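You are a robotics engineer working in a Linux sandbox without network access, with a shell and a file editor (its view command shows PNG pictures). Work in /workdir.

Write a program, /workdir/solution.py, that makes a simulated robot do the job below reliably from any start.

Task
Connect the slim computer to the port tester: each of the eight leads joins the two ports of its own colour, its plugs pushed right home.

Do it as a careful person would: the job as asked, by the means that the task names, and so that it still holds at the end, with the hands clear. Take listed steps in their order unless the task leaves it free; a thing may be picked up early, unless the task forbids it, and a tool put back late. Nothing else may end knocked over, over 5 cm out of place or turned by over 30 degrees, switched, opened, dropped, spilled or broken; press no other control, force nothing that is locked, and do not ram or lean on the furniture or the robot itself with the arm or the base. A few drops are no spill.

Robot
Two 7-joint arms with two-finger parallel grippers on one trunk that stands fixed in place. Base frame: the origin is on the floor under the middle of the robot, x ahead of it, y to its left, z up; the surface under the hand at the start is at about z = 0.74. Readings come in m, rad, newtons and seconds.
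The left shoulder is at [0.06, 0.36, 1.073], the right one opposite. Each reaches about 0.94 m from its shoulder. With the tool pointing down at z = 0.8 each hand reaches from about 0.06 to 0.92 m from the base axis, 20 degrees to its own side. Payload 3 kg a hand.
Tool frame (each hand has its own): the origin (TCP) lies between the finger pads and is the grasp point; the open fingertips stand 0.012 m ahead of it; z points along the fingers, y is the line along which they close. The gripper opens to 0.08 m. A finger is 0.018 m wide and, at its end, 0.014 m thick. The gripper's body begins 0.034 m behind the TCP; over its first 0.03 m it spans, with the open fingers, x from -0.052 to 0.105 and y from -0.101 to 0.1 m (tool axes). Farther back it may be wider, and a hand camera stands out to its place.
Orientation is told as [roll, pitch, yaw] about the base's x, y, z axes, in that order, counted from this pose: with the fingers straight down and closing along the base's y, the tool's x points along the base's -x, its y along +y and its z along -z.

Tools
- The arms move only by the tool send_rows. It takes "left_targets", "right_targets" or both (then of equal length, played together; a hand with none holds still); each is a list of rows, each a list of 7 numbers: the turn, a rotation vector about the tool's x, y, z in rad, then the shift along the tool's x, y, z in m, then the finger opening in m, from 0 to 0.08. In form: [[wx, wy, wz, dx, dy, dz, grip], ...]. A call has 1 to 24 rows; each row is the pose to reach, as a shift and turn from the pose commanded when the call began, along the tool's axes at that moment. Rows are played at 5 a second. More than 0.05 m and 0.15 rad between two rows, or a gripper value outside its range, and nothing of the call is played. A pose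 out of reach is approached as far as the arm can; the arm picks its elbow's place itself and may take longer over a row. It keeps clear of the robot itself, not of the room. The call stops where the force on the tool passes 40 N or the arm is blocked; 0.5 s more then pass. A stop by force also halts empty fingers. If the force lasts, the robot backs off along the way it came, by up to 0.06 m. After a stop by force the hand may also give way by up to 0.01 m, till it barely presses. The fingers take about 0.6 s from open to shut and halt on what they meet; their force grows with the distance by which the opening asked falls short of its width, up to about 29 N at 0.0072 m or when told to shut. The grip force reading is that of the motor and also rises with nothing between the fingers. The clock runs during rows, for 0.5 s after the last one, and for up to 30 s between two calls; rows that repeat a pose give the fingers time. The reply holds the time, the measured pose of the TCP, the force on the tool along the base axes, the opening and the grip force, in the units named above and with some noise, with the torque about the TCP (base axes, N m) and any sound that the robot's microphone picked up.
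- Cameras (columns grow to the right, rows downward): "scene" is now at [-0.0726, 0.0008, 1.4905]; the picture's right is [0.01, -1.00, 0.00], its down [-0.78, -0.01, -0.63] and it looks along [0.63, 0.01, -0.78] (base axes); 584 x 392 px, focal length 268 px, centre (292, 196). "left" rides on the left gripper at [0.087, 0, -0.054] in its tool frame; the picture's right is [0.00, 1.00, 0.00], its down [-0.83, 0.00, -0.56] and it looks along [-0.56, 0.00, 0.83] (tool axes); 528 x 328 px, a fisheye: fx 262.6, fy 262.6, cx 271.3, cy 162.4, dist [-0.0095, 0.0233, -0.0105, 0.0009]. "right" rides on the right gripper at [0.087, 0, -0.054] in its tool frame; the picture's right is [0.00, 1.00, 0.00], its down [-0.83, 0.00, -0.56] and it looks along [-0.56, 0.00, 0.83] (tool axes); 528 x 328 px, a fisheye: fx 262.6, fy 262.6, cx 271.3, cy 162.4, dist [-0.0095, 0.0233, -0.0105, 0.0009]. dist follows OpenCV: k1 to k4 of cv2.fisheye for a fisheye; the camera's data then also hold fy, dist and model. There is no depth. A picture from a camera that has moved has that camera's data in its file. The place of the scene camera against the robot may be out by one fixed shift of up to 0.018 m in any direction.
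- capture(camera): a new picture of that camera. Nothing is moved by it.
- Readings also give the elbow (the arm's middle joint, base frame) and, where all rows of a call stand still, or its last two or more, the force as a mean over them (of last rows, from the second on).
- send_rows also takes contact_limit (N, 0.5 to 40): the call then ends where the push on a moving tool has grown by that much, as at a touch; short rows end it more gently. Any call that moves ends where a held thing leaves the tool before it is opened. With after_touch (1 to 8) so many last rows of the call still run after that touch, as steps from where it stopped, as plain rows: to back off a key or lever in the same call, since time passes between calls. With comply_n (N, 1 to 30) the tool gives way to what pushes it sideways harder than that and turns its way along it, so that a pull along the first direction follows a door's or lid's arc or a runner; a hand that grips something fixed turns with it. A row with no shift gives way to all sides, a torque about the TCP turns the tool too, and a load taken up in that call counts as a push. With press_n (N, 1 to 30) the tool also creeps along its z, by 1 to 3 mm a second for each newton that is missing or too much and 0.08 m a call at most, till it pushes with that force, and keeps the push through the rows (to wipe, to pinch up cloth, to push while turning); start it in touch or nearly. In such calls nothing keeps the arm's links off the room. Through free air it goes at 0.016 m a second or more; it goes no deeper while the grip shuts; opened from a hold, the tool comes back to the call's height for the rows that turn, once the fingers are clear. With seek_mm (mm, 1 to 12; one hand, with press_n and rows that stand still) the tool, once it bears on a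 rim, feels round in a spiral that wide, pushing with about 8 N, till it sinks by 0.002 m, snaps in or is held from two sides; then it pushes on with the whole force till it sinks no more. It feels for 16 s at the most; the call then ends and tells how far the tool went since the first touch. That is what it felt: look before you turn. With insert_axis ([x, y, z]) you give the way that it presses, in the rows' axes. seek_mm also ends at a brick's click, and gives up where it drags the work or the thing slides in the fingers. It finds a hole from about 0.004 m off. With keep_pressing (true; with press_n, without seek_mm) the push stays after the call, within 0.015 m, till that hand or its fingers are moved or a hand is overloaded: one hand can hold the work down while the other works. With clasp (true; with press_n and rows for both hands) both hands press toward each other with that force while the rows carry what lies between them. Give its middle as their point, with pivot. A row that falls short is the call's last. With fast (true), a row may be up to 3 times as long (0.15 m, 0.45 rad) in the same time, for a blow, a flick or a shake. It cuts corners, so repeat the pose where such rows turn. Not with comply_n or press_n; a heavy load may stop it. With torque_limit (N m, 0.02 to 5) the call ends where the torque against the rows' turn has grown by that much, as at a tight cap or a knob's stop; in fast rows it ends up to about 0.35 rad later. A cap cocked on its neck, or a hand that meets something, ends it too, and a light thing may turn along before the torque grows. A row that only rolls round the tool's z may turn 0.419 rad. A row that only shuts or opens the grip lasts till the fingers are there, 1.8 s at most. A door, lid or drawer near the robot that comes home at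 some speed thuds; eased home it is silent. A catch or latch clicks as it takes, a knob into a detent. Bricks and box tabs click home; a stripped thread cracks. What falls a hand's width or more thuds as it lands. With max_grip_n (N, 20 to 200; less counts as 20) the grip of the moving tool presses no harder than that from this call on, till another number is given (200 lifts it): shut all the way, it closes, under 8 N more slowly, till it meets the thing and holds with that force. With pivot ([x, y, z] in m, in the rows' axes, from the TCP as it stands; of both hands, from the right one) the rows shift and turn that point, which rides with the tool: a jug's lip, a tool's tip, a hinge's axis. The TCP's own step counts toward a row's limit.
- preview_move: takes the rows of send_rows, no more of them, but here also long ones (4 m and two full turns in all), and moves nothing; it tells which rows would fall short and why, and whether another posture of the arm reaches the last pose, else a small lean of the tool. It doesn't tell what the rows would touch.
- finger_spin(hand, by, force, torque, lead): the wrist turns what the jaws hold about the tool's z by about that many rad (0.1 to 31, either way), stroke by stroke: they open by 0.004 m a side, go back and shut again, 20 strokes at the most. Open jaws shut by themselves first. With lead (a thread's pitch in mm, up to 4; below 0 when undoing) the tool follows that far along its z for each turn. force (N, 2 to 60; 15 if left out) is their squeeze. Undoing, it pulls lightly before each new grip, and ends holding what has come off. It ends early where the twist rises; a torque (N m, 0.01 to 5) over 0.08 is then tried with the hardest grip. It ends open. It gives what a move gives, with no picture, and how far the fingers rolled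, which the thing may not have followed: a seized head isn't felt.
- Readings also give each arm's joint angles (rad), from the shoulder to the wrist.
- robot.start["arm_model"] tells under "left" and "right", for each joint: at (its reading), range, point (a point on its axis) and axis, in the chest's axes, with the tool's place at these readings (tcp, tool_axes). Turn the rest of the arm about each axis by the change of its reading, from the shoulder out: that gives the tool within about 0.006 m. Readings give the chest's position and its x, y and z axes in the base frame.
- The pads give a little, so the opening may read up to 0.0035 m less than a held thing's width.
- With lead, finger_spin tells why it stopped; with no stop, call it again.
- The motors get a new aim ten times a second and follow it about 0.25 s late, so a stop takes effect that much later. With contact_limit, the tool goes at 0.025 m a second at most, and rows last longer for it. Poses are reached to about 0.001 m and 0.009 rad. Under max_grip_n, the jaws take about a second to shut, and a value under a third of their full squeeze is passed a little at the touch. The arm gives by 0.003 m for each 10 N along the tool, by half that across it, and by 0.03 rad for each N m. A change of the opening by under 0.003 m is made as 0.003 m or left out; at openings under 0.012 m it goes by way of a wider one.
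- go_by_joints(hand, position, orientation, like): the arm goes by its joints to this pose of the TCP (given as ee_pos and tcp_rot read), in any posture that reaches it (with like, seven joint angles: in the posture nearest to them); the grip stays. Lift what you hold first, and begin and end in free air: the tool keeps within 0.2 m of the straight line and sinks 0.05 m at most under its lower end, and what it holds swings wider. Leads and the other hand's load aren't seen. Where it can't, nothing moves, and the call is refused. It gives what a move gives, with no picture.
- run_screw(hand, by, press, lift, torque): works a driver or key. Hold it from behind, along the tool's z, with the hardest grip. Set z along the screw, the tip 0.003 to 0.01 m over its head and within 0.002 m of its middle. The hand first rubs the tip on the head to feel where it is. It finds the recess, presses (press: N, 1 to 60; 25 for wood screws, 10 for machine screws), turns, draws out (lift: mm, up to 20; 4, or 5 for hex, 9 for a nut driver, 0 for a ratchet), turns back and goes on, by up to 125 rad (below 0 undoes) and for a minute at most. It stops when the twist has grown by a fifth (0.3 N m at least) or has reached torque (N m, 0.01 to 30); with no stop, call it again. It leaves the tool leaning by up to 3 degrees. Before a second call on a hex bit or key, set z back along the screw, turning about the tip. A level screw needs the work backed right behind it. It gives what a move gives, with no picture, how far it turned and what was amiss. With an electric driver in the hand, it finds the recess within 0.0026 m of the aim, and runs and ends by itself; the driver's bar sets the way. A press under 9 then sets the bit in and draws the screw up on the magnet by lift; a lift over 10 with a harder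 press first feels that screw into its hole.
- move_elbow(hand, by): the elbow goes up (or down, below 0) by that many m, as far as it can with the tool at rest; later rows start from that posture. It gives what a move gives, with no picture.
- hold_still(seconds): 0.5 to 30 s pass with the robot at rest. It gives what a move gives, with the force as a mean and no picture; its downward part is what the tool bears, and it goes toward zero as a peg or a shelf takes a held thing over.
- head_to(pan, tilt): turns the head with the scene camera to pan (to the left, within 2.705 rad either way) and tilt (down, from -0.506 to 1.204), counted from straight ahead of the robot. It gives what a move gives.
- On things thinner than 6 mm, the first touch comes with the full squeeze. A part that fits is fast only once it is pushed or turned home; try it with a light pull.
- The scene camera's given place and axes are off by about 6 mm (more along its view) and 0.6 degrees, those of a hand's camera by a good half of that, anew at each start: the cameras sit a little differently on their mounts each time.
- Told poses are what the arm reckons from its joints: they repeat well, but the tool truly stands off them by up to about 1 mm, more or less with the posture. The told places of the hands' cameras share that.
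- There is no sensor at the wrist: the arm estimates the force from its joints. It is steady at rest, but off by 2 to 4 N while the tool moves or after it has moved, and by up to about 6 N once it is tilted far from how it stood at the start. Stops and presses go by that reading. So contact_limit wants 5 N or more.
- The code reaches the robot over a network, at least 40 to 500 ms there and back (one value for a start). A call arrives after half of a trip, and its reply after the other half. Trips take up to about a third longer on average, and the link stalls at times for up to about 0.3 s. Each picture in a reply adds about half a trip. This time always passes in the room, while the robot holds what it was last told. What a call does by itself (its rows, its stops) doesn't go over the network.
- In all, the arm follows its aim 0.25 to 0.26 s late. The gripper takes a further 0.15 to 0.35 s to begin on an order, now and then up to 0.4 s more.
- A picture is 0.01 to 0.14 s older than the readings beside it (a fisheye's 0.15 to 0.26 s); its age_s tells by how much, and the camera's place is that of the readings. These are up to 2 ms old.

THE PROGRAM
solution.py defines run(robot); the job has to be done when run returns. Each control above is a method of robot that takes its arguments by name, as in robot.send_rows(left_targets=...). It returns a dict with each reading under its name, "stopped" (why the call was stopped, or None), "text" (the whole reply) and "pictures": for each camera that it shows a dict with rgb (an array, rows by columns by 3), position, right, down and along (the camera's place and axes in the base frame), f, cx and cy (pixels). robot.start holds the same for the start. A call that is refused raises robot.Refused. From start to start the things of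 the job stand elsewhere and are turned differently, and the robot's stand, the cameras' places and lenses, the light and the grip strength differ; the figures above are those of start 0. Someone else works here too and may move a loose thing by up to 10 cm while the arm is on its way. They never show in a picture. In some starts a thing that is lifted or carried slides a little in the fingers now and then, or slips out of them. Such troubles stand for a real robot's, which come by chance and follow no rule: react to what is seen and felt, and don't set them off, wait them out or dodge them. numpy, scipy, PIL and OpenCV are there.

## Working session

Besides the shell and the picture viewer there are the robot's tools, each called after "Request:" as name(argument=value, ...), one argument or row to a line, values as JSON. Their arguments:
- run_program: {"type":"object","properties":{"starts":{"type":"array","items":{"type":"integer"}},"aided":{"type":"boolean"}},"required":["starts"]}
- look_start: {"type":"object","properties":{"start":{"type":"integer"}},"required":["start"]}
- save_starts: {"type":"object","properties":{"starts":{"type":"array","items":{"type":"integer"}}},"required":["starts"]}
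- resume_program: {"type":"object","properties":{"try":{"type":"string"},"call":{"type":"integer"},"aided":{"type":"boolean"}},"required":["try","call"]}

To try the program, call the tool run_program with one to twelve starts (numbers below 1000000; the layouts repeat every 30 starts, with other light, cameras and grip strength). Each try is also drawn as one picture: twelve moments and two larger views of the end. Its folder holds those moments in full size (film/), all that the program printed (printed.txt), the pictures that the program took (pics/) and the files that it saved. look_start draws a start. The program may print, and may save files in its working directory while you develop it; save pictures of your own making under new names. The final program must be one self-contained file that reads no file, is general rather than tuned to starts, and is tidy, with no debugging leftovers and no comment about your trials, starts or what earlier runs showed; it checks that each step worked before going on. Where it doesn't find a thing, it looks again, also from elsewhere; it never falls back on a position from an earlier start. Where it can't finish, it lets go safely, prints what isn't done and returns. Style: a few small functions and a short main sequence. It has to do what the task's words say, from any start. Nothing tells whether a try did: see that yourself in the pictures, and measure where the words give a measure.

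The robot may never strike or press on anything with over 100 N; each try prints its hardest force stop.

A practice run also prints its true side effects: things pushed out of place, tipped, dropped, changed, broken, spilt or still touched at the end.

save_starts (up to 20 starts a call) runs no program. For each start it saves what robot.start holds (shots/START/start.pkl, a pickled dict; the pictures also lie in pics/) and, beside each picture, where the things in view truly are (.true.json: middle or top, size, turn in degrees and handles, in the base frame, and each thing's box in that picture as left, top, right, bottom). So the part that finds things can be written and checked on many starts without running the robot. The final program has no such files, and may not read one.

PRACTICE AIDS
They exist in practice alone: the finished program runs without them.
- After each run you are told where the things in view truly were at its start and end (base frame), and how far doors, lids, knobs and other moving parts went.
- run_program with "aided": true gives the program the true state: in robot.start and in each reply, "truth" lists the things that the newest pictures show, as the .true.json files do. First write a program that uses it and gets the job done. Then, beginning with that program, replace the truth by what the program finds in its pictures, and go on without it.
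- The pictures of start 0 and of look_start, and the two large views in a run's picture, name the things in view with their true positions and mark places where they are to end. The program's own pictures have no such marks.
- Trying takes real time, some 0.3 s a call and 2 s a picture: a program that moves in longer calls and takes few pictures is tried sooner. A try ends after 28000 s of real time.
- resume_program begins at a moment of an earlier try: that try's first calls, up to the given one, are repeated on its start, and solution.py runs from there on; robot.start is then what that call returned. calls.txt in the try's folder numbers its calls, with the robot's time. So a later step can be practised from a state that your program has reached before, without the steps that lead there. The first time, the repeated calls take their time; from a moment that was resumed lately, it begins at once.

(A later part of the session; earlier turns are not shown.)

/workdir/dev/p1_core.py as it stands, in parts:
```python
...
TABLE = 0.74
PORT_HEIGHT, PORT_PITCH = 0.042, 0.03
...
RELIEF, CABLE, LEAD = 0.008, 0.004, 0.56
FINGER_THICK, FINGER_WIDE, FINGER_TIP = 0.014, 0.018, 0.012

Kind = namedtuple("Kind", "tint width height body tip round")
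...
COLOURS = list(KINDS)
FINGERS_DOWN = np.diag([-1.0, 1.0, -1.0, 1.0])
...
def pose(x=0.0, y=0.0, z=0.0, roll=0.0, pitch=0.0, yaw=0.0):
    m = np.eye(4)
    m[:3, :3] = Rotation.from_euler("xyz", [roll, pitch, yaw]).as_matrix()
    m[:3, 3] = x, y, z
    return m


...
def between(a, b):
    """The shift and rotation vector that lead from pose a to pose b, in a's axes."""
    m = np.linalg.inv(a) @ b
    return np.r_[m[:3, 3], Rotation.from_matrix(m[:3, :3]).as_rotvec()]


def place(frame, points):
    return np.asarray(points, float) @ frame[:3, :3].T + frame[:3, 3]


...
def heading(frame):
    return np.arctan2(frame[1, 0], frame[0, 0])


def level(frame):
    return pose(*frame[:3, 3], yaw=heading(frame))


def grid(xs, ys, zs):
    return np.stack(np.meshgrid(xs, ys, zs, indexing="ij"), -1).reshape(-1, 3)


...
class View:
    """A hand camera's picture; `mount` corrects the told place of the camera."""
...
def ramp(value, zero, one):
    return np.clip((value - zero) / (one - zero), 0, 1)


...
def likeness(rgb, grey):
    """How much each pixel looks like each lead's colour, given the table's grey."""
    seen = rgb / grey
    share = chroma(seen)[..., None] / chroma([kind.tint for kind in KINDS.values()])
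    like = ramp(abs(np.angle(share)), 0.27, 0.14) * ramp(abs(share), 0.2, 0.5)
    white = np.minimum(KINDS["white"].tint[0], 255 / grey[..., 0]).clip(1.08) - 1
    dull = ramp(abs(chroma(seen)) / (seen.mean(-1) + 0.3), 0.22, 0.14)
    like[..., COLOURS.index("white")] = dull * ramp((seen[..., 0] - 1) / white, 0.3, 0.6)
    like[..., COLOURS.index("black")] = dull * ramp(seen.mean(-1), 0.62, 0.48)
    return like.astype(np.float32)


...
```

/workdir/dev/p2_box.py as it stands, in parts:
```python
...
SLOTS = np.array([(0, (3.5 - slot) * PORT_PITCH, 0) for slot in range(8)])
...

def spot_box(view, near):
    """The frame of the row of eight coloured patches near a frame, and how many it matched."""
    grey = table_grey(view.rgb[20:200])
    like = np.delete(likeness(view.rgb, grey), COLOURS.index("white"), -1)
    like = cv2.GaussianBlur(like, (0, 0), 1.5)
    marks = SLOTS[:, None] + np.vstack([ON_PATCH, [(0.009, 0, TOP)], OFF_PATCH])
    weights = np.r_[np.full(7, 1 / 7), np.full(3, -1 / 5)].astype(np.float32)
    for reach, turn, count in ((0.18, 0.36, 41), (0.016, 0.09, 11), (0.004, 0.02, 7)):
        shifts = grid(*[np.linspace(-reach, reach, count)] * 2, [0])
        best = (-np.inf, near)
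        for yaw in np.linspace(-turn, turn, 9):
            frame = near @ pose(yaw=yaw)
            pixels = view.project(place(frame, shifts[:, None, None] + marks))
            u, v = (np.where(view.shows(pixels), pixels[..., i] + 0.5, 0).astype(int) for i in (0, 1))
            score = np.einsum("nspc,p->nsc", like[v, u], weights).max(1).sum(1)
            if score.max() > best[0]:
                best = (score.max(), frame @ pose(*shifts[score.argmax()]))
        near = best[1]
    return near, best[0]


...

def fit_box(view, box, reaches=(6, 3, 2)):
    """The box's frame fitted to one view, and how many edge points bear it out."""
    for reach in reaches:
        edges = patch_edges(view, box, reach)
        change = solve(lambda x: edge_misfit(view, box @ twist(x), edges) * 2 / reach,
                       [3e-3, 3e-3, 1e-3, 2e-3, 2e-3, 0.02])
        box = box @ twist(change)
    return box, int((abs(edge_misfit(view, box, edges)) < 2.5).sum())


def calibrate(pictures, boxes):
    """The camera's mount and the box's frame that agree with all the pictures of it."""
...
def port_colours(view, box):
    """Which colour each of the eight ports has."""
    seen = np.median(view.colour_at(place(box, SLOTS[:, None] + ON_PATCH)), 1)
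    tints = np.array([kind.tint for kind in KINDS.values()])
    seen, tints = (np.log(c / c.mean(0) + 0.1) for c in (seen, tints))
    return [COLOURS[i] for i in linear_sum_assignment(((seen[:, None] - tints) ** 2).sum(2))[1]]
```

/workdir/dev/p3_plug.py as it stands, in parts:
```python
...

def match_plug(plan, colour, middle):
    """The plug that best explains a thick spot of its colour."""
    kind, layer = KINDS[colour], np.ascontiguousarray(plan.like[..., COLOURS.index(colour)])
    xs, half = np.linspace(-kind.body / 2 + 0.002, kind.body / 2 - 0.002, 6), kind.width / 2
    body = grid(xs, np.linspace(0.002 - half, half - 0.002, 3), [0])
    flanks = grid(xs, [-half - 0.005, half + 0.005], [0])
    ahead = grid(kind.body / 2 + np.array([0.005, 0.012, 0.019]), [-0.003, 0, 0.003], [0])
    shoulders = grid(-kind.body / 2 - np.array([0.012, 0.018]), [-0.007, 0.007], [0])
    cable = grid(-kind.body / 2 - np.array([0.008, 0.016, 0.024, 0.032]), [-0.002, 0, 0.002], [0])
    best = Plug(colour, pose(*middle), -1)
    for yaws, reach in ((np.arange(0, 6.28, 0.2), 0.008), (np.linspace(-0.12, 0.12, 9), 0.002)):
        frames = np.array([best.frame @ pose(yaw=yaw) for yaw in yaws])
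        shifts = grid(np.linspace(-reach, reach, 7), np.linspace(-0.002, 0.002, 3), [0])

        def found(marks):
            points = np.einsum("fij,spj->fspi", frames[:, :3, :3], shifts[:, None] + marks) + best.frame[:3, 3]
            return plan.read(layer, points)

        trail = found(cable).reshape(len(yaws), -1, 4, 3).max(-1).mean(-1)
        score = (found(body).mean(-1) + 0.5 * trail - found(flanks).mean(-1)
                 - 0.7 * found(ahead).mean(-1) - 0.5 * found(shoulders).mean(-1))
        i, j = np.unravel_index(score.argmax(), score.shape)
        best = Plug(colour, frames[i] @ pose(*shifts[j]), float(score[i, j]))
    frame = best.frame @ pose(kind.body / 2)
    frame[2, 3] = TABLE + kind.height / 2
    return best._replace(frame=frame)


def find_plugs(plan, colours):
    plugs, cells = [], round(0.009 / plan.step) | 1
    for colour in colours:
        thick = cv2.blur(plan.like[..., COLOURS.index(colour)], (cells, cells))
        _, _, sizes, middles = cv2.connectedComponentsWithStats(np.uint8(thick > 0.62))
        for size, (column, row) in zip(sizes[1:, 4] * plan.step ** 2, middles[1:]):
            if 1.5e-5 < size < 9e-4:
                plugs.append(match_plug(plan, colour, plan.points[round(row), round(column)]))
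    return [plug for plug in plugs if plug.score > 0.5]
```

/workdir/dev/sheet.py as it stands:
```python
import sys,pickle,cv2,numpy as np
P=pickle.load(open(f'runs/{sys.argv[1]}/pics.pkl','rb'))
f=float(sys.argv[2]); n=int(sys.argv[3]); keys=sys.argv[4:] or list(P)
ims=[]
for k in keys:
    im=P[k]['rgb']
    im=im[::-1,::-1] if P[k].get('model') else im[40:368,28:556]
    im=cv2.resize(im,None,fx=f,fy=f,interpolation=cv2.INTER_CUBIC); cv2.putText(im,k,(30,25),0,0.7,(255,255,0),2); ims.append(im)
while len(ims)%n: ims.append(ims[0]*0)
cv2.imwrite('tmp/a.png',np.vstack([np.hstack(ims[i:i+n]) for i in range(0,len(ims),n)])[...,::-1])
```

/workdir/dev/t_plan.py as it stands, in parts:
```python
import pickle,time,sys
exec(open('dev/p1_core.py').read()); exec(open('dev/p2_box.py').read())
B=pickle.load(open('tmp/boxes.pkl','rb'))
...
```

View /workdir/tmp/a.png

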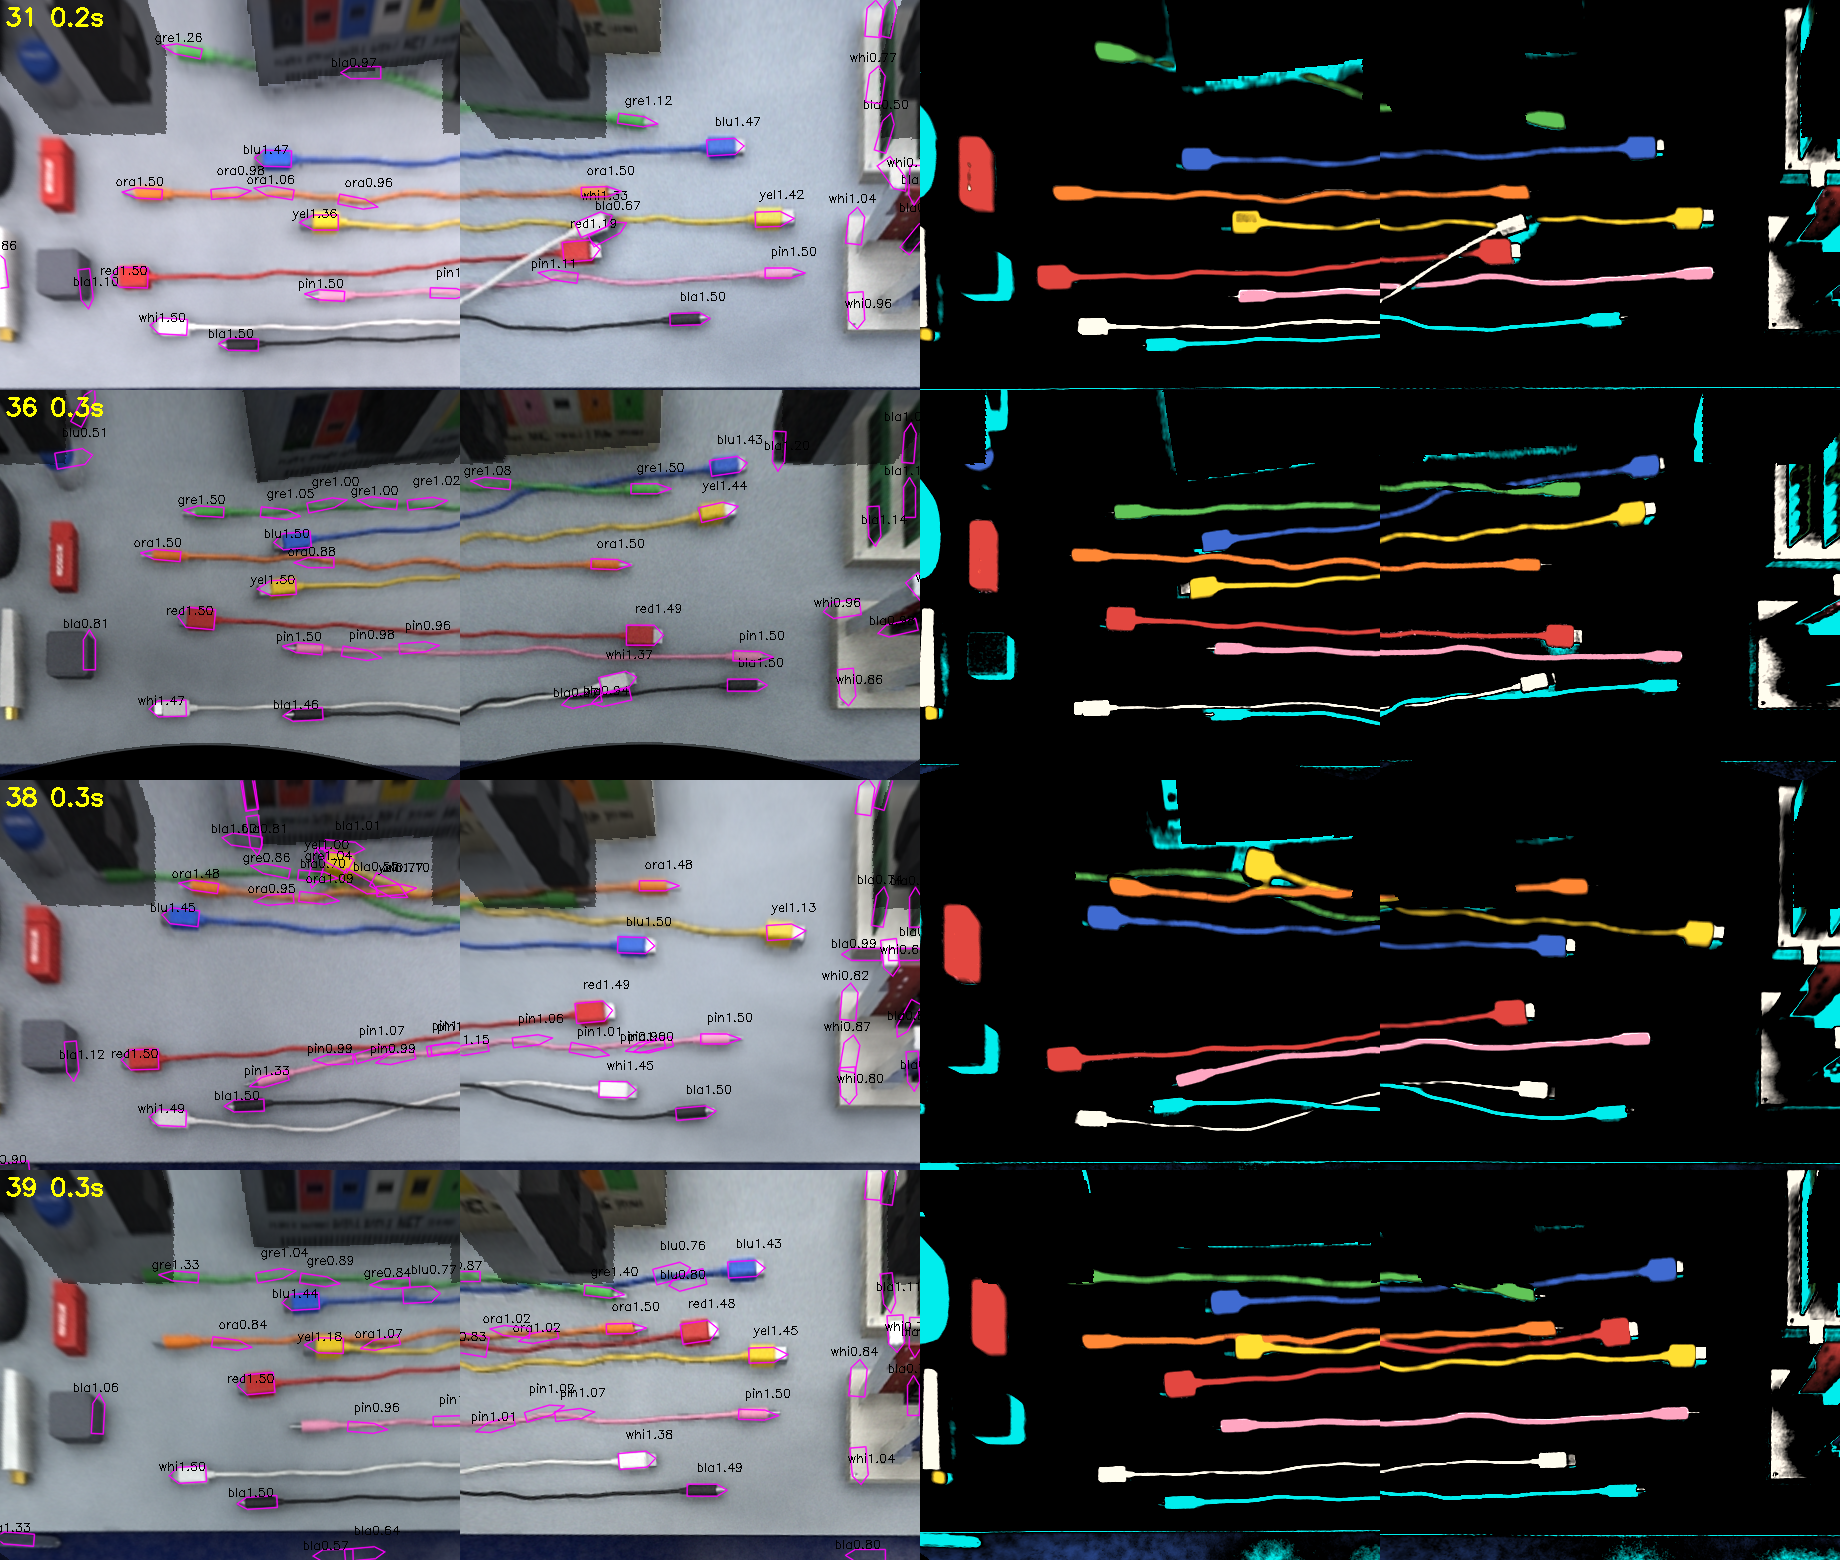

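```bash
cd /workdir; python3 - <<'E'
s=open('dev/p1_core.py').read()
s=s.replace("ramp(abs(share), 0.2, 0.5)","ramp(abs(share), 0.15, 0.75)").replace("/ white, 0.3, 0.6)","/ white, 0.25, 0.7)").replace("ramp(seen.mean(-1), 0.62, 0.48)","ramp(seen.mean(-1), 0.62, 0.42)")
open('dev/p1_core.py','w').write(s)
s=open('dev/p3_plug.py').read()
a=s.index('def find_plugs')
s=s[:a]+'''def find_plugs(plan, colours):
    plugs, cells = [], round(0.03 / plan.step)
    for colour in colours:
        thick = cv2.GaussianBlur(plan.like[..., COLOURS.index(colour)], (0, 0), 0.004 / plan.step)
        for _ in range(12):
            row, column = np.unravel_index(thick.argmax(), thick.shape)
            if thick[row, column] < 0.45:
                break
            plugs.append(match_plug(plan, colour, plan.points[row, column]))
            cv2.circle(thick, (int(column), int(row)), cells, 0, -1)
    return [plug for plug in plugs if plug.score > 0.8 and plan.shows(plug)]
'''
s=s.replace('''

def match_plug''','''
    def shows(self, plug):
        around = place(plug.frame, grid([-0.04, -0.015, 0.01], [-0.01, 0.01], [0]))
        return self.read(np.float32(self.seen), around).min() > 0.5


def match_plug''').replace("((np.arange(0, 6.28, 0.2), 0.008)","((np.arange(0, 6.28, 0.2), 0.01)").replace("np.linspace(-reach, reach, 7)","np.linspace(-reach, reach, 9)")
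open('dev/p3_plug.py','w').write(s)
s=open('dev/p2_box.py').read()
s=s.replace('def spot_box(view, near):','def spot_box(view, near, searches=((0.016, 0.09, 11), (0.004, 0.02, 7))):').replace("in ((0.18, 0.36, 41), (0.016, 0.09, 11), (0.004, 0.02, 7)):","in searches:")
s=s.replace("[3e-3, 3e-3, 1e-3, 2e-3, 2e-3, 0.02]","spread").replace("def fit_box(view, box, reaches=(6, 3, 2)):","def fit_box(view, box, spread):").replace("for reach in reaches:","for reach in (6, 3, 2):")
open('dev/p2_box.py','w').write(s)
E
cat > dev/p4_hand.py <<'E'
# ---------------------------------------------------------------- the hands

class Hand:
    """One arm with its camera and its box. Its frame has x ahead of the camera and z up the hand."""

    def __init__(self, robot, side):
        self.robot, self.side, self.out = robot, side, 1 if side == "left" else -1
        self.mount, self.box, self.order, self.home = np.zeros(6), None, [], set()
        self.grip, self.held = OPEN, None
        self.read(robot.start)
        self.aim = self.tool

    def read(self, reply):
        self.tool = pose(*reply[f"{self.side}_ee_pos"], *reply[f"{self.side}_tcp_rot"])
        self.force = np.array(reply[f"{self.side}_wrist_force"])
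        self.width = reply[f"{self.side}_width"]

    def numbers(self, frame):
        """A pose as six numbers, with the yaw counted within the range of this wrist."""
        roll, pitch, yaw = Rotation.from_matrix(frame[:3, :3]).as_euler("xyz")
        return np.array([*frame[:3, 3], roll, pitch, self.out * (2.5 - (2.5 - self.out * yaw) % (2 * np.pi))])

    def rows(self, frames):
        changes = [between(self.aim @ FINGERS_DOWN, frame @ FINGERS_DOWN) for frame in frames]
        return [[*map(float, change[3:]), *map(float, change[:3]), float(self.grip)] for change in changes]

    def go(self, *frames, **how):
        return move({self: frames}, **how)

    def picture(self):
        return self.robot.capture(camera=self.side)["pictures"][self.side]

    def look(self):
        return View(self.picture(), self.mount)

    def port(self, colour):
        return self.box @ pose(*SLOTS[self.order.index(colour)])


def move(routes, step=0.045, rest=0, **limits):
    """Take each hand through its poses, all in step, and give the last reply."""
    hands = list(routes)
    tracks = {hand: [hand.numbers(hand.aim)] for hand in hands}
    for goals in zip(*routes.values()):
        legs = {hand: hand.numbers(goal) - tracks[hand][-1] for hand, goal in zip(hands, goals)}
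        count = max(int(max(np.linalg.norm(leg[:3]) / step, abs(leg[3:]).sum() / 0.14)) + 1 for leg in legs.values())
        for hand, leg in legs.items():
            tracks[hand] += [tracks[hand][-1] + leg * (i + 1) / count for i in range(count)]
    tracks = {hand: [pose(*at) for at in track[1:] + track[-1:] * rest] for hand, track in tracks.items()}
    for first in range(0, len(tracks[hands[0]]), 24):
        parts = {hand: track[first:first + 24] for hand, track in tracks.items()}
        reply = hands[0].robot.send_rows(**{f"{h.side}_targets": h.rows(part) for h, part in parts.items()}, **limits)
        for hand in hands:
            hand.read(reply)
            hand.aim = hand.tool if reply["stopped"] else parts[hand][-1]
        if reply["stopped"]:
            break
    return reply


def raised(frame, height):
    return pose(z=height) @ frame


def study_box(hand):
    """Find the hand's box, read its colours and calibrate the camera on it."""
    for x, y in ((0.55, 0.16), (0.62, 0.10), (0.48, 0.22), (0.66, 0.2)):
        hand.go(pose(x, hand.out * y, TABLE + 0.26), rest=2)
        near = pose(x + 0.12, hand.out * y, TABLE + PORT_HEIGHT)
        box, score = spot_box(hand.look(), spot_box(hand.look(), near, ((0.16, 0.36, 37),))[0])
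        if score > 3 and hand.out * box[1, 3] > 0:
            break
    else:
        return False
    pictures, boxes = [], []
    for stand in BOX_VIEWS:
        hand.go(level(box) @ pose(*stand), rest=2)
        pictures.append(hand.picture())
        view = View(pictures[-1], np.zeros(6))
        found, support = fit_box(view, spot_box(view, box)[0], [3e-3] * 3 + [5e-3, 5e-3, 0.02])
        print(hand.side, support, found[:3, 3])
        if not boxes:
            box, hand.order = pose(*found[:2, 3], TABLE + PORT_HEIGHT, yaw=heading(found)), port_colours(view, found)
        boxes.append(found)
    hand.mount, hand.box, error = calibrate(pictures, boxes)
    print(hand.side, score, hand.order, hand.mount, hand.numbers(hand.box), error)
    return error < 0.3
E
python3 - <<'E'
s=open('/workdir/dev/p1_core.py').read()
s=s.replace("FINGER_THICK, FINGER_WIDE, FINGER_TIP = 0.014, 0.018, 0.012\n","FINGER_THICK, FINGER_WIDE, FINGER_TIP, OPEN = 0.014, 0.018, 0.012, 0.08\n")
open('/workdir/dev/p1_core.py','w').write(s)
s=open('/workdir/dev/p2_box.py').read()
s=s.replace("\n\n\ndef spot_box","""
BOX_VIEWS = [(-0.05, 0, 0.13), (-0.03, 0, 0.06), (-0.06, -0.02, 0.07, 0, 0, 0.7), (-0.06, 0.02, 0.07, 0, 0, -0.7),
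             (-0.05, 0, 0.09, 0, -0.4), (-0.06, 0, 0.09, 0.45, -0.1), (-0.06, 0, 0.09, -0.45, -0.1)]


def spot_box""",1)
open('/workdir/dev/p2_box.py','w').write(s)
E
cat > dev/dbg.py <<'E'


# ---- development wrapper
import pickle as _pk, time as _tm, traceback as _tb
np.set_printoptions(precision=4, suppress=True, linewidth=170)
_LOG = open("log.txt", "w")
_PICS = {}
_STATE = {"calls": 0, "t": 0.0, "last": {}}
def note(*a):
    print(f"[{_STATE['calls']} t={_STATE['t']:.0f} p{len(_PICS)}]", *a, file=_LOG, flush=True)
class _Spy:
    def __init__(s, r): s._r = r; s.start = r.start; s.Refused = r.Refused; _STATE["last"] = r.start
    def __getattr__(s, name):
        f = getattr(s._r, name)
        def call(**kw):
            rep = f(**kw); _STATE["calls"] += 1
            if name == "capture":
                c = kw["camera"]; p = dict(rep["pictures"][c]); l = _STATE["last"]
                if c != "scene": p.update(tcp=l[c + "_ee_pos"], rot=l[c + "_tcp_rot"], w=l[c + "_width"])
                p["truth"] = rep.get("truth"); p["side"] = c
                _PICS[f"{len(_PICS)}"] = p
            elif "time" in rep and "left_ee_pos" in rep:
                _STATE["t"] = rep["time"]; _STATE["last"] = rep
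                odd = [l for l in rep["text"].split("\n") if l and not l.startswith(("left_", "right_", "time", "chest", "head", "truth"))]
                if odd: note("   reply:", " | ".join(odd)[:400])
            return rep
        return call
_run = run
def run(robot):
    try: _run(_Spy(robot))
    except Exception: print(_tb.format_exc()[-1500:])
    finally: _pk.dump(_PICS, open("pics.pkl", "wb"))
E
cat > dev/e1.py <<'E'


def run(robot):
    hands = [Hand(robot, side) for side in ("left", "right")]
    move({h: [pose(0.5, h.out * 0.36, TABLE + 0.28)] for h in hands})
    for h in hands:
        study_box(h)
        h.go(pose(0.5, h.out * 0.36, TABLE + 0.28))
    mid = (hands[0].box[:3, 3] + hands[1].box[:3, 3]) / 2
    pickle_state = {h.side: (h.mount, h.box, h.order) for h in hands}
    _pk.dump(pickle_state, open("state.pkl", "wb"))
    for d in (0.04, 0.21):
        move({h: [pose(mid[0] - d, mid[1] + h.out * 0.26, TABLE + 0.17, pitch=0.35)] for h in hands}, rest=2)
        for h in hands: h.picture()
E
cat > dev/mk.sh <<'E'
#!/bin/bash
cd /workdir
out=""
for f in dev/p[0-9]_*.py; do [ -n "$out" ] && out+=$'\n\n\n'; out+="$(cat $f)"; done
echo "$out" > tmp/lib.py
cp tmp/lib.py solution.py
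[ -n "$1" ] && cat dev/$1.py >> solution.py
cat dev/dbg.py >> solution.py
sed -i 's/^\( *\)print(/\1note(/' solution.py
sed -i 's/^    note(f"\[{_STATE/    print(f"[{_STATE/' solution.py
python3 -m py_compile solution.py
E
chmod +x dev/mk.sh; dev/mk.sh e1
```

```text
(no output)
```

Request:
run_program(
  starts=[31,33,34],
  aided=true,
)

```text
start 31: the program ran to its end; ended at 53 s after 43 calls; force stops 0; side effects: none; picture: runs/009_start31/film.png
truly, at the start (base frame, m): black test lead middle [0.495, 0.061, 0.743]; black test plug middle [0.48, 0.363, 0.746], turned 1.0 degrees; black test plug middle [0.505, -0.241, 0.746], turned -176.0 degrees; red test lead middle [0.56, 0.169, 0.742]; red test plug middle [0.548, 0.471, 0.745], turned 2.0 degrees; red test plug middle [0.572, -0.134, 0.745], turned -178.0 degrees; blue test lead middle [0.672, 0.026, 0.742]; blue test plug middle [0.667, 0.328, 0.744], turned 1.0 degrees; blue test plug middle [0.677, -0.277, 0.744], turned -179.0 degrees; white test lead middle [0.515, 0.132, 0.745]; white test plug middle [0.498, 0.432, 0.744], turned 1.0 degrees; white test plug middle [0.594, -0.151, 0.751], turned -151.0 degrees; yellow test lead middle [0.604, -0.022, 0.742]; yellow test plug middle [0.602, 0.282, 0.746], turned 0.0 degrees; yellow test plug middle [0.605, -0.326, 0.746], turned -180.0 degrees; green test lead middle [0.737, 0.115, 0.742]
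truly, at the end (base frame, m): black test lead middle [0.495, 0.061, 0.743]; black test plug middle [0.48, 0.363, 0.746], turned 1.0 degrees; black test plug middle [0.505, -0.241, 0.746], turned -176.0 degrees; red test lead middle [0.56, 0.169, 0.742]; red test plug middle [0.548, 0.471, 0.745], turned 2.0 degrees; red test plug middle [0.572, -0.134, 0.745], turned -178.0 degrees; blue test lead middle [0.672, 0.026, 0.742]; blue test plug middle [0.667, 0.328, 0.744], turned 1.0 degrees; blue test plug middle [0.677, -0.277, 0.744], turned -179.0 degrees; white test lead middle [0.515, 0.132, 0.745]; white test plug middle [0.498, 0.432, 0.744], turned 1.0 degrees; white test plug middle [0.594, -0.151, 0.751], turned -151.0 degrees; yellow test lead middle [0.604, -0.022, 0.742]; yellow test plug middle [0.602, 0.282, 0.746], turned 0.0 degrees; yellow test plug middle [0.605, -0.326, 0.746], turned -180.0 degrees; green test lead middle [0.737, 0.115, 0.742]

start 33: the program ran to its end; ended at 48 s after 43 calls; force stops 0; side effects: none; picture: runs/009_start33/film.png
truly, at the start (base frame, m): black test lead middle [0.474, -0.029, 0.743]; black test plug middle [0.496, 0.27, 0.746], turned -1.0 degrees; black test plug middle [0.485, -0.329, 0.746], turned -178.0 degrees; red test lead middle [0.577, -0.012, 0.742]; red test plug middle [0.581, 0.291, 0.745], turned -1.0 degrees; red test plug middle [0.573, -0.314, 0.745], turned 179.0 degrees; blue test lead middle [0.654, -0.047, 0.742]; blue test plug middle [0.66, 0.255, 0.744], turned -1.0 degrees; blue test plug middle [0.649, -0.35, 0.744], turned 179.0 degrees; white test lead middle [0.489, 0.009, 0.742]; white test plug middle [0.465, 0.31, 0.744], turned 6.0 degrees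; white test plug middle [0.514, -0.292, 0.744], turned -180.0 degrees; yellow test lead middle [0.693, -0.13, 0.742]; yellow test plug middle [0.729, 0.171, 0.746], turned -7.0 degrees; yellow test plug middle [0.657, -0.431, 0.746], turned 173.0 degrees; green test lead middle [0.749, -0.051, 0.742]
truly, at the end (base frame, m): black test lead middle [0.474, -0.029, 0.743]; black test plug middle [0.496, 0.27, 0.746], turned -1.0 degrees; black test plug middle [0.485, -0.329, 0.746], turned -178.0 degrees; red test lead middle [0.577, -0.012, 0.742]; red test plug middle [0.581, 0.291, 0.745], turned -1.0 degrees; red test plug middle [0.573, -0.314, 0.745], turned 179.0 degrees; blue test lead middle [0.654, -0.047, 0.742]; blue test plug middle [0.66, 0.255, 0.744], turned -1.0 degrees; blue test plug middle [0.649, -0.35, 0.744], turned 179.0 degrees; white test lead middle [0.489, 0.009, 0.742]; white test plug middle [0.465, 0.31, 0.744], turned 6.0 degrees; white test plug middle [0.514, -0.292, 0.744], turned -180.0 degrees; yellow test lead middle [0.693, -0.13, 0.742]; yellow test plug middle [0.729, 0.171, 0.746], turned -7.0 degrees; yellow test plug middle [0.657, -0.431, 0.746], turned 173.0 degrees; green test lead middle [0.749, -0.051, 0.742]

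start 34: the program ran to its end; ended at 50 s after 43 calls; force stops 0; side effects: none; picture: runs/009_start34/film.png
truly, at the start (base frame, m): black test lead middle [0.348, 0.062, 0.743]; black test plug middle [0.386, 0.362, 0.746], turned -5.0 degrees; black test plug middle [0.324, -0.24, 0.746], turned 174.0 degrees; red test lead middle [0.419, 0.159, 0.742]; red test plug middle [0.403, 0.461, 0.745], turned 3.0 degrees; red test plug middle [0.435, -0.143, 0.745], turned -177.0 degrees; blue test lead middle [0.533, 0.063, 0.743]; blue test plug middle [0.523, 0.363, 0.744], turned 0.0 degrees; blue test plug middle [0.532, -0.238, 0.744], turned -179.0 degrees; white test lead middle [0.365, 0.166, 0.742]; white test plug middle [0.362, 0.468, 0.744], turned 0.0 degrees; white test plug middle [0.367, -0.136, 0.744], turned -179.0 degrees; yellow test lead middle [0.463, 0.03, 0.742]; yellow test plug middle [0.463, 0.333, 0.746], turned 0.0 degrees; yellow test plug middle [0.463, -0.274, 0.746], turned -180.0 degrees; green test lead middle [0.547, 0.177, 0.742]
truly, at the end (base frame, m): black test lead middle [0.348, 0.062, 0.743]; black test plug middle [0.386, 0.362, 0.746], turned -5.0 degrees; black test plug middle [0.324, -0.24, 0.746], turned 174.0 degrees; red test lead middle [0.419, 0.159, 0.742]; red test plug middle [0.403, 0.461, 0.745], turned 3.0 degrees; red test plug middle [0.435, -0.143, 0.745], turned -177.0 degrees; blue test lead middle [0.533, 0.063, 0.743]; blue test plug middle [0.523, 0.363, 0.744], turned 0.0 degrees; blue test plug middle [0.532, -0.238, 0.744], turned -179.0 degrees; white test lead middle [0.365, 0.166, 0.742]; white test plug middle [0.362, 0.468, 0.744], turned 0.0 degrees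; white test plug middle [0.367, -0.136, 0.744], turned -179.0 degrees; yellow test lead middle [0.463, 0.03, 0.742]; yellow test plug middle [0.463, 0.333, 0.746], turned 0.0 degrees; yellow test plug middle [0.463, -0.274, 0.746], turned -180.0 degrees; green test lead middle [0.547, 0.177, 0.742]
```

```bash
cd /workdir; for s in 31 33 34; do cut -c1-330 runs/009_start$s/log.txt; done; python3 dev/sheet.py 009_start33 0.7 5
```

```text
[1 t=2 p0]    reply: left joints allow a turn about the tool's z of: [4.363, -2.094] | right joints allow a turn about the tool's z of: [2.094, -4.363]
[2 t=4 p0]    reply: left joints allow a turn about the tool's z of: [4.014, -1.571]
[5 t=6 p2]    reply: left joints allow a turn about the tool's z of: [4.538, -2.094]
[6 t=6 p3] left 120 [0.756  0.2116 0.786 ]
[7 t=8 p3]    reply: left joints allow a turn about the tool's z of: [4.538, -2.094]
[8 t=8 p4] left 116 [0.756  0.2113 0.7861]
[9 t=11 p4]    reply: left joints allow a turn about the tool's z of: [5.236, -1.396]
[10 t=11 p5] left 119 [0.7556 0.2115 0.7858]
[11 t=14 p5]    reply: left joints allow a turn about the tool's z of: [3.84, -2.967]
[12 t=14 p6] left 110 [0.7562 0.2108 0.7862]
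[13 t=17 p6]    reply: left joints allow a turn about the tool's z of: [4.887, -2.269]
[14 t=17 p7] left 111 [0.7559 0.2109 0.7857]
[15 t=19 p7]    reply: left joints allow a turn about the tool's z of: [4.712, -1.92]
[16 t=19 p8] left 105 [0.7561 0.2112 0.786 ]
[17 t=22 p8]    reply: left joints allow a turn about the tool's z of: [4.363, -2.443]
[18 t=22 p9] left 107 [0.7556 0.2114 0.786 ]
[18 t=22 p9] left 4.398948 ['black', 'red', 'blue', 'white', 'yellow', 'green', 'pink', 'orange'] [ 0.0002 -0.0008  0.0001 -0.0007 -0.0037  0.0023] [0.7556 0.2106 0.7855 0.0022 0.0174 0.1434] 0.1741280117794832
[19 t=25 p9]    reply: left joints allow a turn about the tool's z of: [3.665, -2.793]
[20 t=27 p9]    reply: right joints allow a turn about the tool's z of: [1.571, -4.014]
[23 t=29 p11]    reply: right joints allow a turn about the tool's z of: [1.745, -4.363]
[24 t=29 p12] right 129 [ 0.7733 -0.0798  0.7833]
[25 t=31 p12]    reply: right joints allow a turn about the tool's z of: [1.92, -4.363]
[26 t=31 p13] right 121 [ 0.7729 -0.0801  0.7836]
[27 t=33 p13]    reply: right joints allow a turn about the tool's z of: [2.793, -3.84]
[28 t=33 p14] right 122 [ 0.7728 -0.08    0.7833]
[29 t=37 p14]    reply: right joints allow a turn about the tool's z of: [1.222, -5.236]
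[30 t=37 p15] right 125 [ 0.7732 -0.0797  0.7843]
[31 t=40 p15]    reply: right joints allow a turn about the tool's z of: [2.094, -4.712]
[32 t=40 p16] right 151 [ 0.7724 -0.0798  0.783 ]
[33 t=42 p16]    reply: right joints allow a turn about the tool's z of: [2.269, -4.363]
[34 t=42 p17] right 123 [ 0.7727 -0.0807  0.783 ]
[35 t=45 p17]    reply: right joints allow a turn about the tool's z of: [1.745, -4.538]
[36 t=45 p18] right 124 [ 0.7728 -0.0791  0.7837]
[36 t=45 p18] right 4.112286 ['blue', 'black', 'yellow', 'red', 'pink', 'white', 'orange', 'green'] [-0.0003 -0.0006  0.0019  0.0013 -0.0023 -0.0047] [ 0.7733 -0.0804  0.7815 -0.0015  0.0016  0.0026] 0.1791325451813789
[37 t=48 p18]    reply: right joints allow a turn about the tool's z of: [2.094, -4.363]
[38 t=50 p18]    reply: left joints allow a turn about the tool's z of: [4.014, -2.094] | right joints allow a turn about the tool's z of: [2.094, -4.189]
[41 t=52 p20]    reply: left joints allow a turn about the tool's z of: [3.84, -2.094] | right joints allow a turn about the tool's z of: [1.92, -4.014]
[1 t=2 p0]    reply: left joints allow a turn about the tool's z of: [4.363, -2.094] | right joints allow a turn about the tool's z of: [2.094, -4.363]
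[2 t=4 p0]    reply: left joints allow a turn about the tool's z of: [4.014, -1.571]
[5 t=6 p2]    reply: left joints allow a turn about the tool's z of: [4.363, -1.92]
[6 t=6 p3] left 96 [0.7679 0.1186 0.7884]
[7 t=8 p3]    reply: left joints allow a turn about the tool's z of: [4.363, -2.094]
[8 t=8 p4] left 113 [0.7678 0.1192 0.7888]
[9 t=10 p4]    reply: left joints allow a turn about the tool's z of: [5.236, -1.396]
[10 t=10 p5] left 80 [0.7706 0.1171 0.7883]
[11 t=13 p5]    reply: left joints allow a turn about the tool's z of: [3.84, -2.793]
[12 t=13 p6] left 96 [0.7683 0.1221 0.7884]
[13 t=16 p6]    reply: left joints allow a turn about the tool's z of: [4.712, -2.269]
[14 t=16 p7] left 109 [0.7649 0.119  0.7861]
[15 t=18 p7]    reply: left joints allow a turn about the tool's z of: [4.538, -1.92]
[16 t=18 p8] left 95 [0.768  0.1159 0.7867]
[17 t=20 p8]    reply: left joints allow a turn about the tool's z of: [4.363, -2.443]
[18 t=20 p9] left 81 [0.7671 0.1223 0.7876]
[18 t=20 p9] left 4.6949234 ['black', 'red', 'blue', 'white', 'yellow', 'green', 'pink', 'orange'] [ 0.0003 -0.0013  0.0092 -0.0032  0.0065  0.0051] [ 0.7724  0.1203  0.7808  0.0009 -0.0021 -0.0054] 0.1527183172453188
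[19 t=23 p9]    reply: left joints allow a turn about the tool's z of: [3.665, -2.793]
[20 t=25 p9]    reply: right joints allow a turn about the tool's z of: [1.571, -4.014]
[23 t=27 p11]    reply: right joints allow a turn about the tool's z of: [2.443, -4.363]
[24 t=27 p12] right 125 [ 0.7398 -0.1773  0.7782]
[25 t=28 p12]    reply: right joints allow a turn about the tool's z of: [2.269, -4.363]
[26 t=28 p13] right 109 [ 0.7402 -0.1774  0.7778]
[27 t=30 p13]    reply: right joints allow a turn about the tool's z of: [3.142, -3.665]
[28 t=30 p14] right 136 [ 0.7404 -0.1743  0.7776]
[29 t=34 p14]    reply: right joints allow a turn about the tool's z of: [1.571, -5.061]
[30 t=34 p15] right 125 [ 0.7378 -0.1789  0.7781]
[31 t=36 p15]    reply: right joints allow a turn about the tool's z of: [2.618, -4.712]
[32 t=36 p16] right 120 [ 0.7424 -0.1773  0.7798]
[33 t=39 p16]    reply: right joints allow a turn about the tool's z of: [2.443, -4.363]
[34 t=39 p17] right 123 [ 0.7406 -0.1734  0.7779]
[35 t=41 p17]    reply: right joints allow a turn about the tool's z of: [1.396, -4.538]
[36 t=41 p18] right 112 [ 0.7404 -0.1806  0.78  ]
[36 t=41 p18] right 5.204771 ['blue', 'black', 'yellow', 'red', 'pink', 'white', 'orange', 'green'] [ 0.0024  0.0005 -0.0083 -0.0065 -0.0019  0.0027] [ 0.7364 -0.1754  0.7858 -0.002   0.0254  0.0486] 0.15699562851044846
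[37 t=44 p18]    reply: right joints allow a turn about the tool's z of: [2.094, -4.363]
[38 t=46 p18]    reply: left joints allow a turn about the tool's z of: [4.189, -1.92] | right joints allow a turn about the tool's z of: [2.094, -4.014]
[41 t=48 p20]    reply: left joints allow a turn about the tool's z of: [4.538, -1.92] | right joints allow a turn about the tool's z of: [1.92, -3.84]
[1 t=2 p0]    reply: left joints allow a turn about the tool's z of: [4.363, -2.094] | right joints allow a turn about the tool's z of: [2.094, -4.363]
[2 t=4 p0]    reply: left joints allow a turn about the tool's z of: [4.014, -1.571]
[5 t=6 p2]    reply: left joints allow a turn about the tool's z of: [4.538, -1.745]
[6 t=6 p3] left 83 [0.6171 0.1865 0.7898]
[7 t=8 p3]    reply: left joints allow a turn about the tool's z of: [4.712, -2.443]
[8 t=8 p4] left 61 [0.6173 0.1868 0.7902]
[9 t=10 p4]    reply: left joints allow a turn about the tool's z of: [5.411, -1.745]
[10 t=10 p5] left 82 [0.6212 0.1843 0.7894]
[11 t=14 p5]    reply: left joints allow a turn about the tool's z of: [4.014, -3.142]
[12 t=14 p6] left 84 [0.6166 0.1913 0.79  ]
[13 t=16 p6]    reply: left joints allow a turn about the tool's z of: [4.887, -2.618]
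[14 t=16 p7] left 113 [0.614  0.1868 0.7869]
[15 t=19 p7]    reply: left joints allow a turn about the tool's z of: [4.712, -2.269]
[16 t=19 p8] left 88 [0.6164 0.1836 0.7872]
[17 t=21 p8]    reply: left joints allow a turn about the tool's z of: [4.538, -2.618]
[18 t=21 p9] left 20 [0.6213 0.1889 0.7863]
[18 t=21 p9] left 4.611874 ['red', 'blue', 'white', 'yellow', 'green', 'pink', 'orange', 'black'] [ 0.0026 -0.0007  0.0107 -0.0047  0.0022  0.0005] [ 0.6231  0.1898  0.7814 -0.0028 -0.0007  0.0005] 0.15298026811384907
[19 t=23 p9]    reply: left joints allow a turn about the tool's z of: [4.363, -2.094]
[20 t=26 p9]    reply: right joints allow a turn about the tool's z of: [1.571, -4.014]
[23 t=28 p11]    reply: right joints allow a turn about the tool's z of: [1.571, -4.712]
[24 t=28 p12] right 124 [ 0.6011 -0.0784  0.7792]
[25 t=30 p12]    reply: right joints allow a turn about the tool's z of: [2.269, -4.712]
[26 t=30 p13] right 110 [ 0.6007 -0.0787  0.7796]
[27 t=32 p13]    reply: right joints allow a turn about the tool's z of: [2.967, -4.014]
[28 t=32 p14] right 129 [ 0.601  -0.078   0.7793]
[29 t=35 p14]    reply: right joints allow a turn about the tool's z of: [1.571, -5.411]
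[30 t=35 p15] right 127 [ 0.5999 -0.0791  0.7798]
[31 t=38 p15]    reply: right joints allow a turn about the tool's z of: [2.443, -5.061]
[32 t=38 p16] right 113 [ 0.6035 -0.0784  0.7804]
[33 t=40 p16]    reply: right joints allow a turn about the tool's z of: [2.443, -4.712]
[34 t=40 p17] right 122 [ 0.6012 -0.0756  0.7799]
[35 t=43 p17]    reply: right joints allow a turn about the tool's z of: [1.047, -4.887]
[36 t=43 p18] right 113 [ 0.6017 -0.0816  0.7809]
[36 t=43 p18] right 4.9934335 ['blue', 'black', 'yellow', 'red', 'pink', 'white', 'orange', 'green'] [ 0.0008  0.0034 -0.0063  0.0013 -0.001  -0.0045] [ 0.5999 -0.0779  0.7864 -0.0017  0.0248  0.0573] 0.10873554036024671
[37 t=46 p18]    reply: right joints allow a turn about the tool's z of: [2.094, -4.363]
[38 t=48 p18]    reply: left joints allow a turn about the tool's z of: [3.84, -2.094] | right joints allow a turn about the tool's z of: [1.92, -4.538]
[41 t=50 p20]    reply: left joints allow a turn about the tool's z of: [3.665, -1.92] | right joints allow a turn about the tool's z of: [1.745, -3.84]
```

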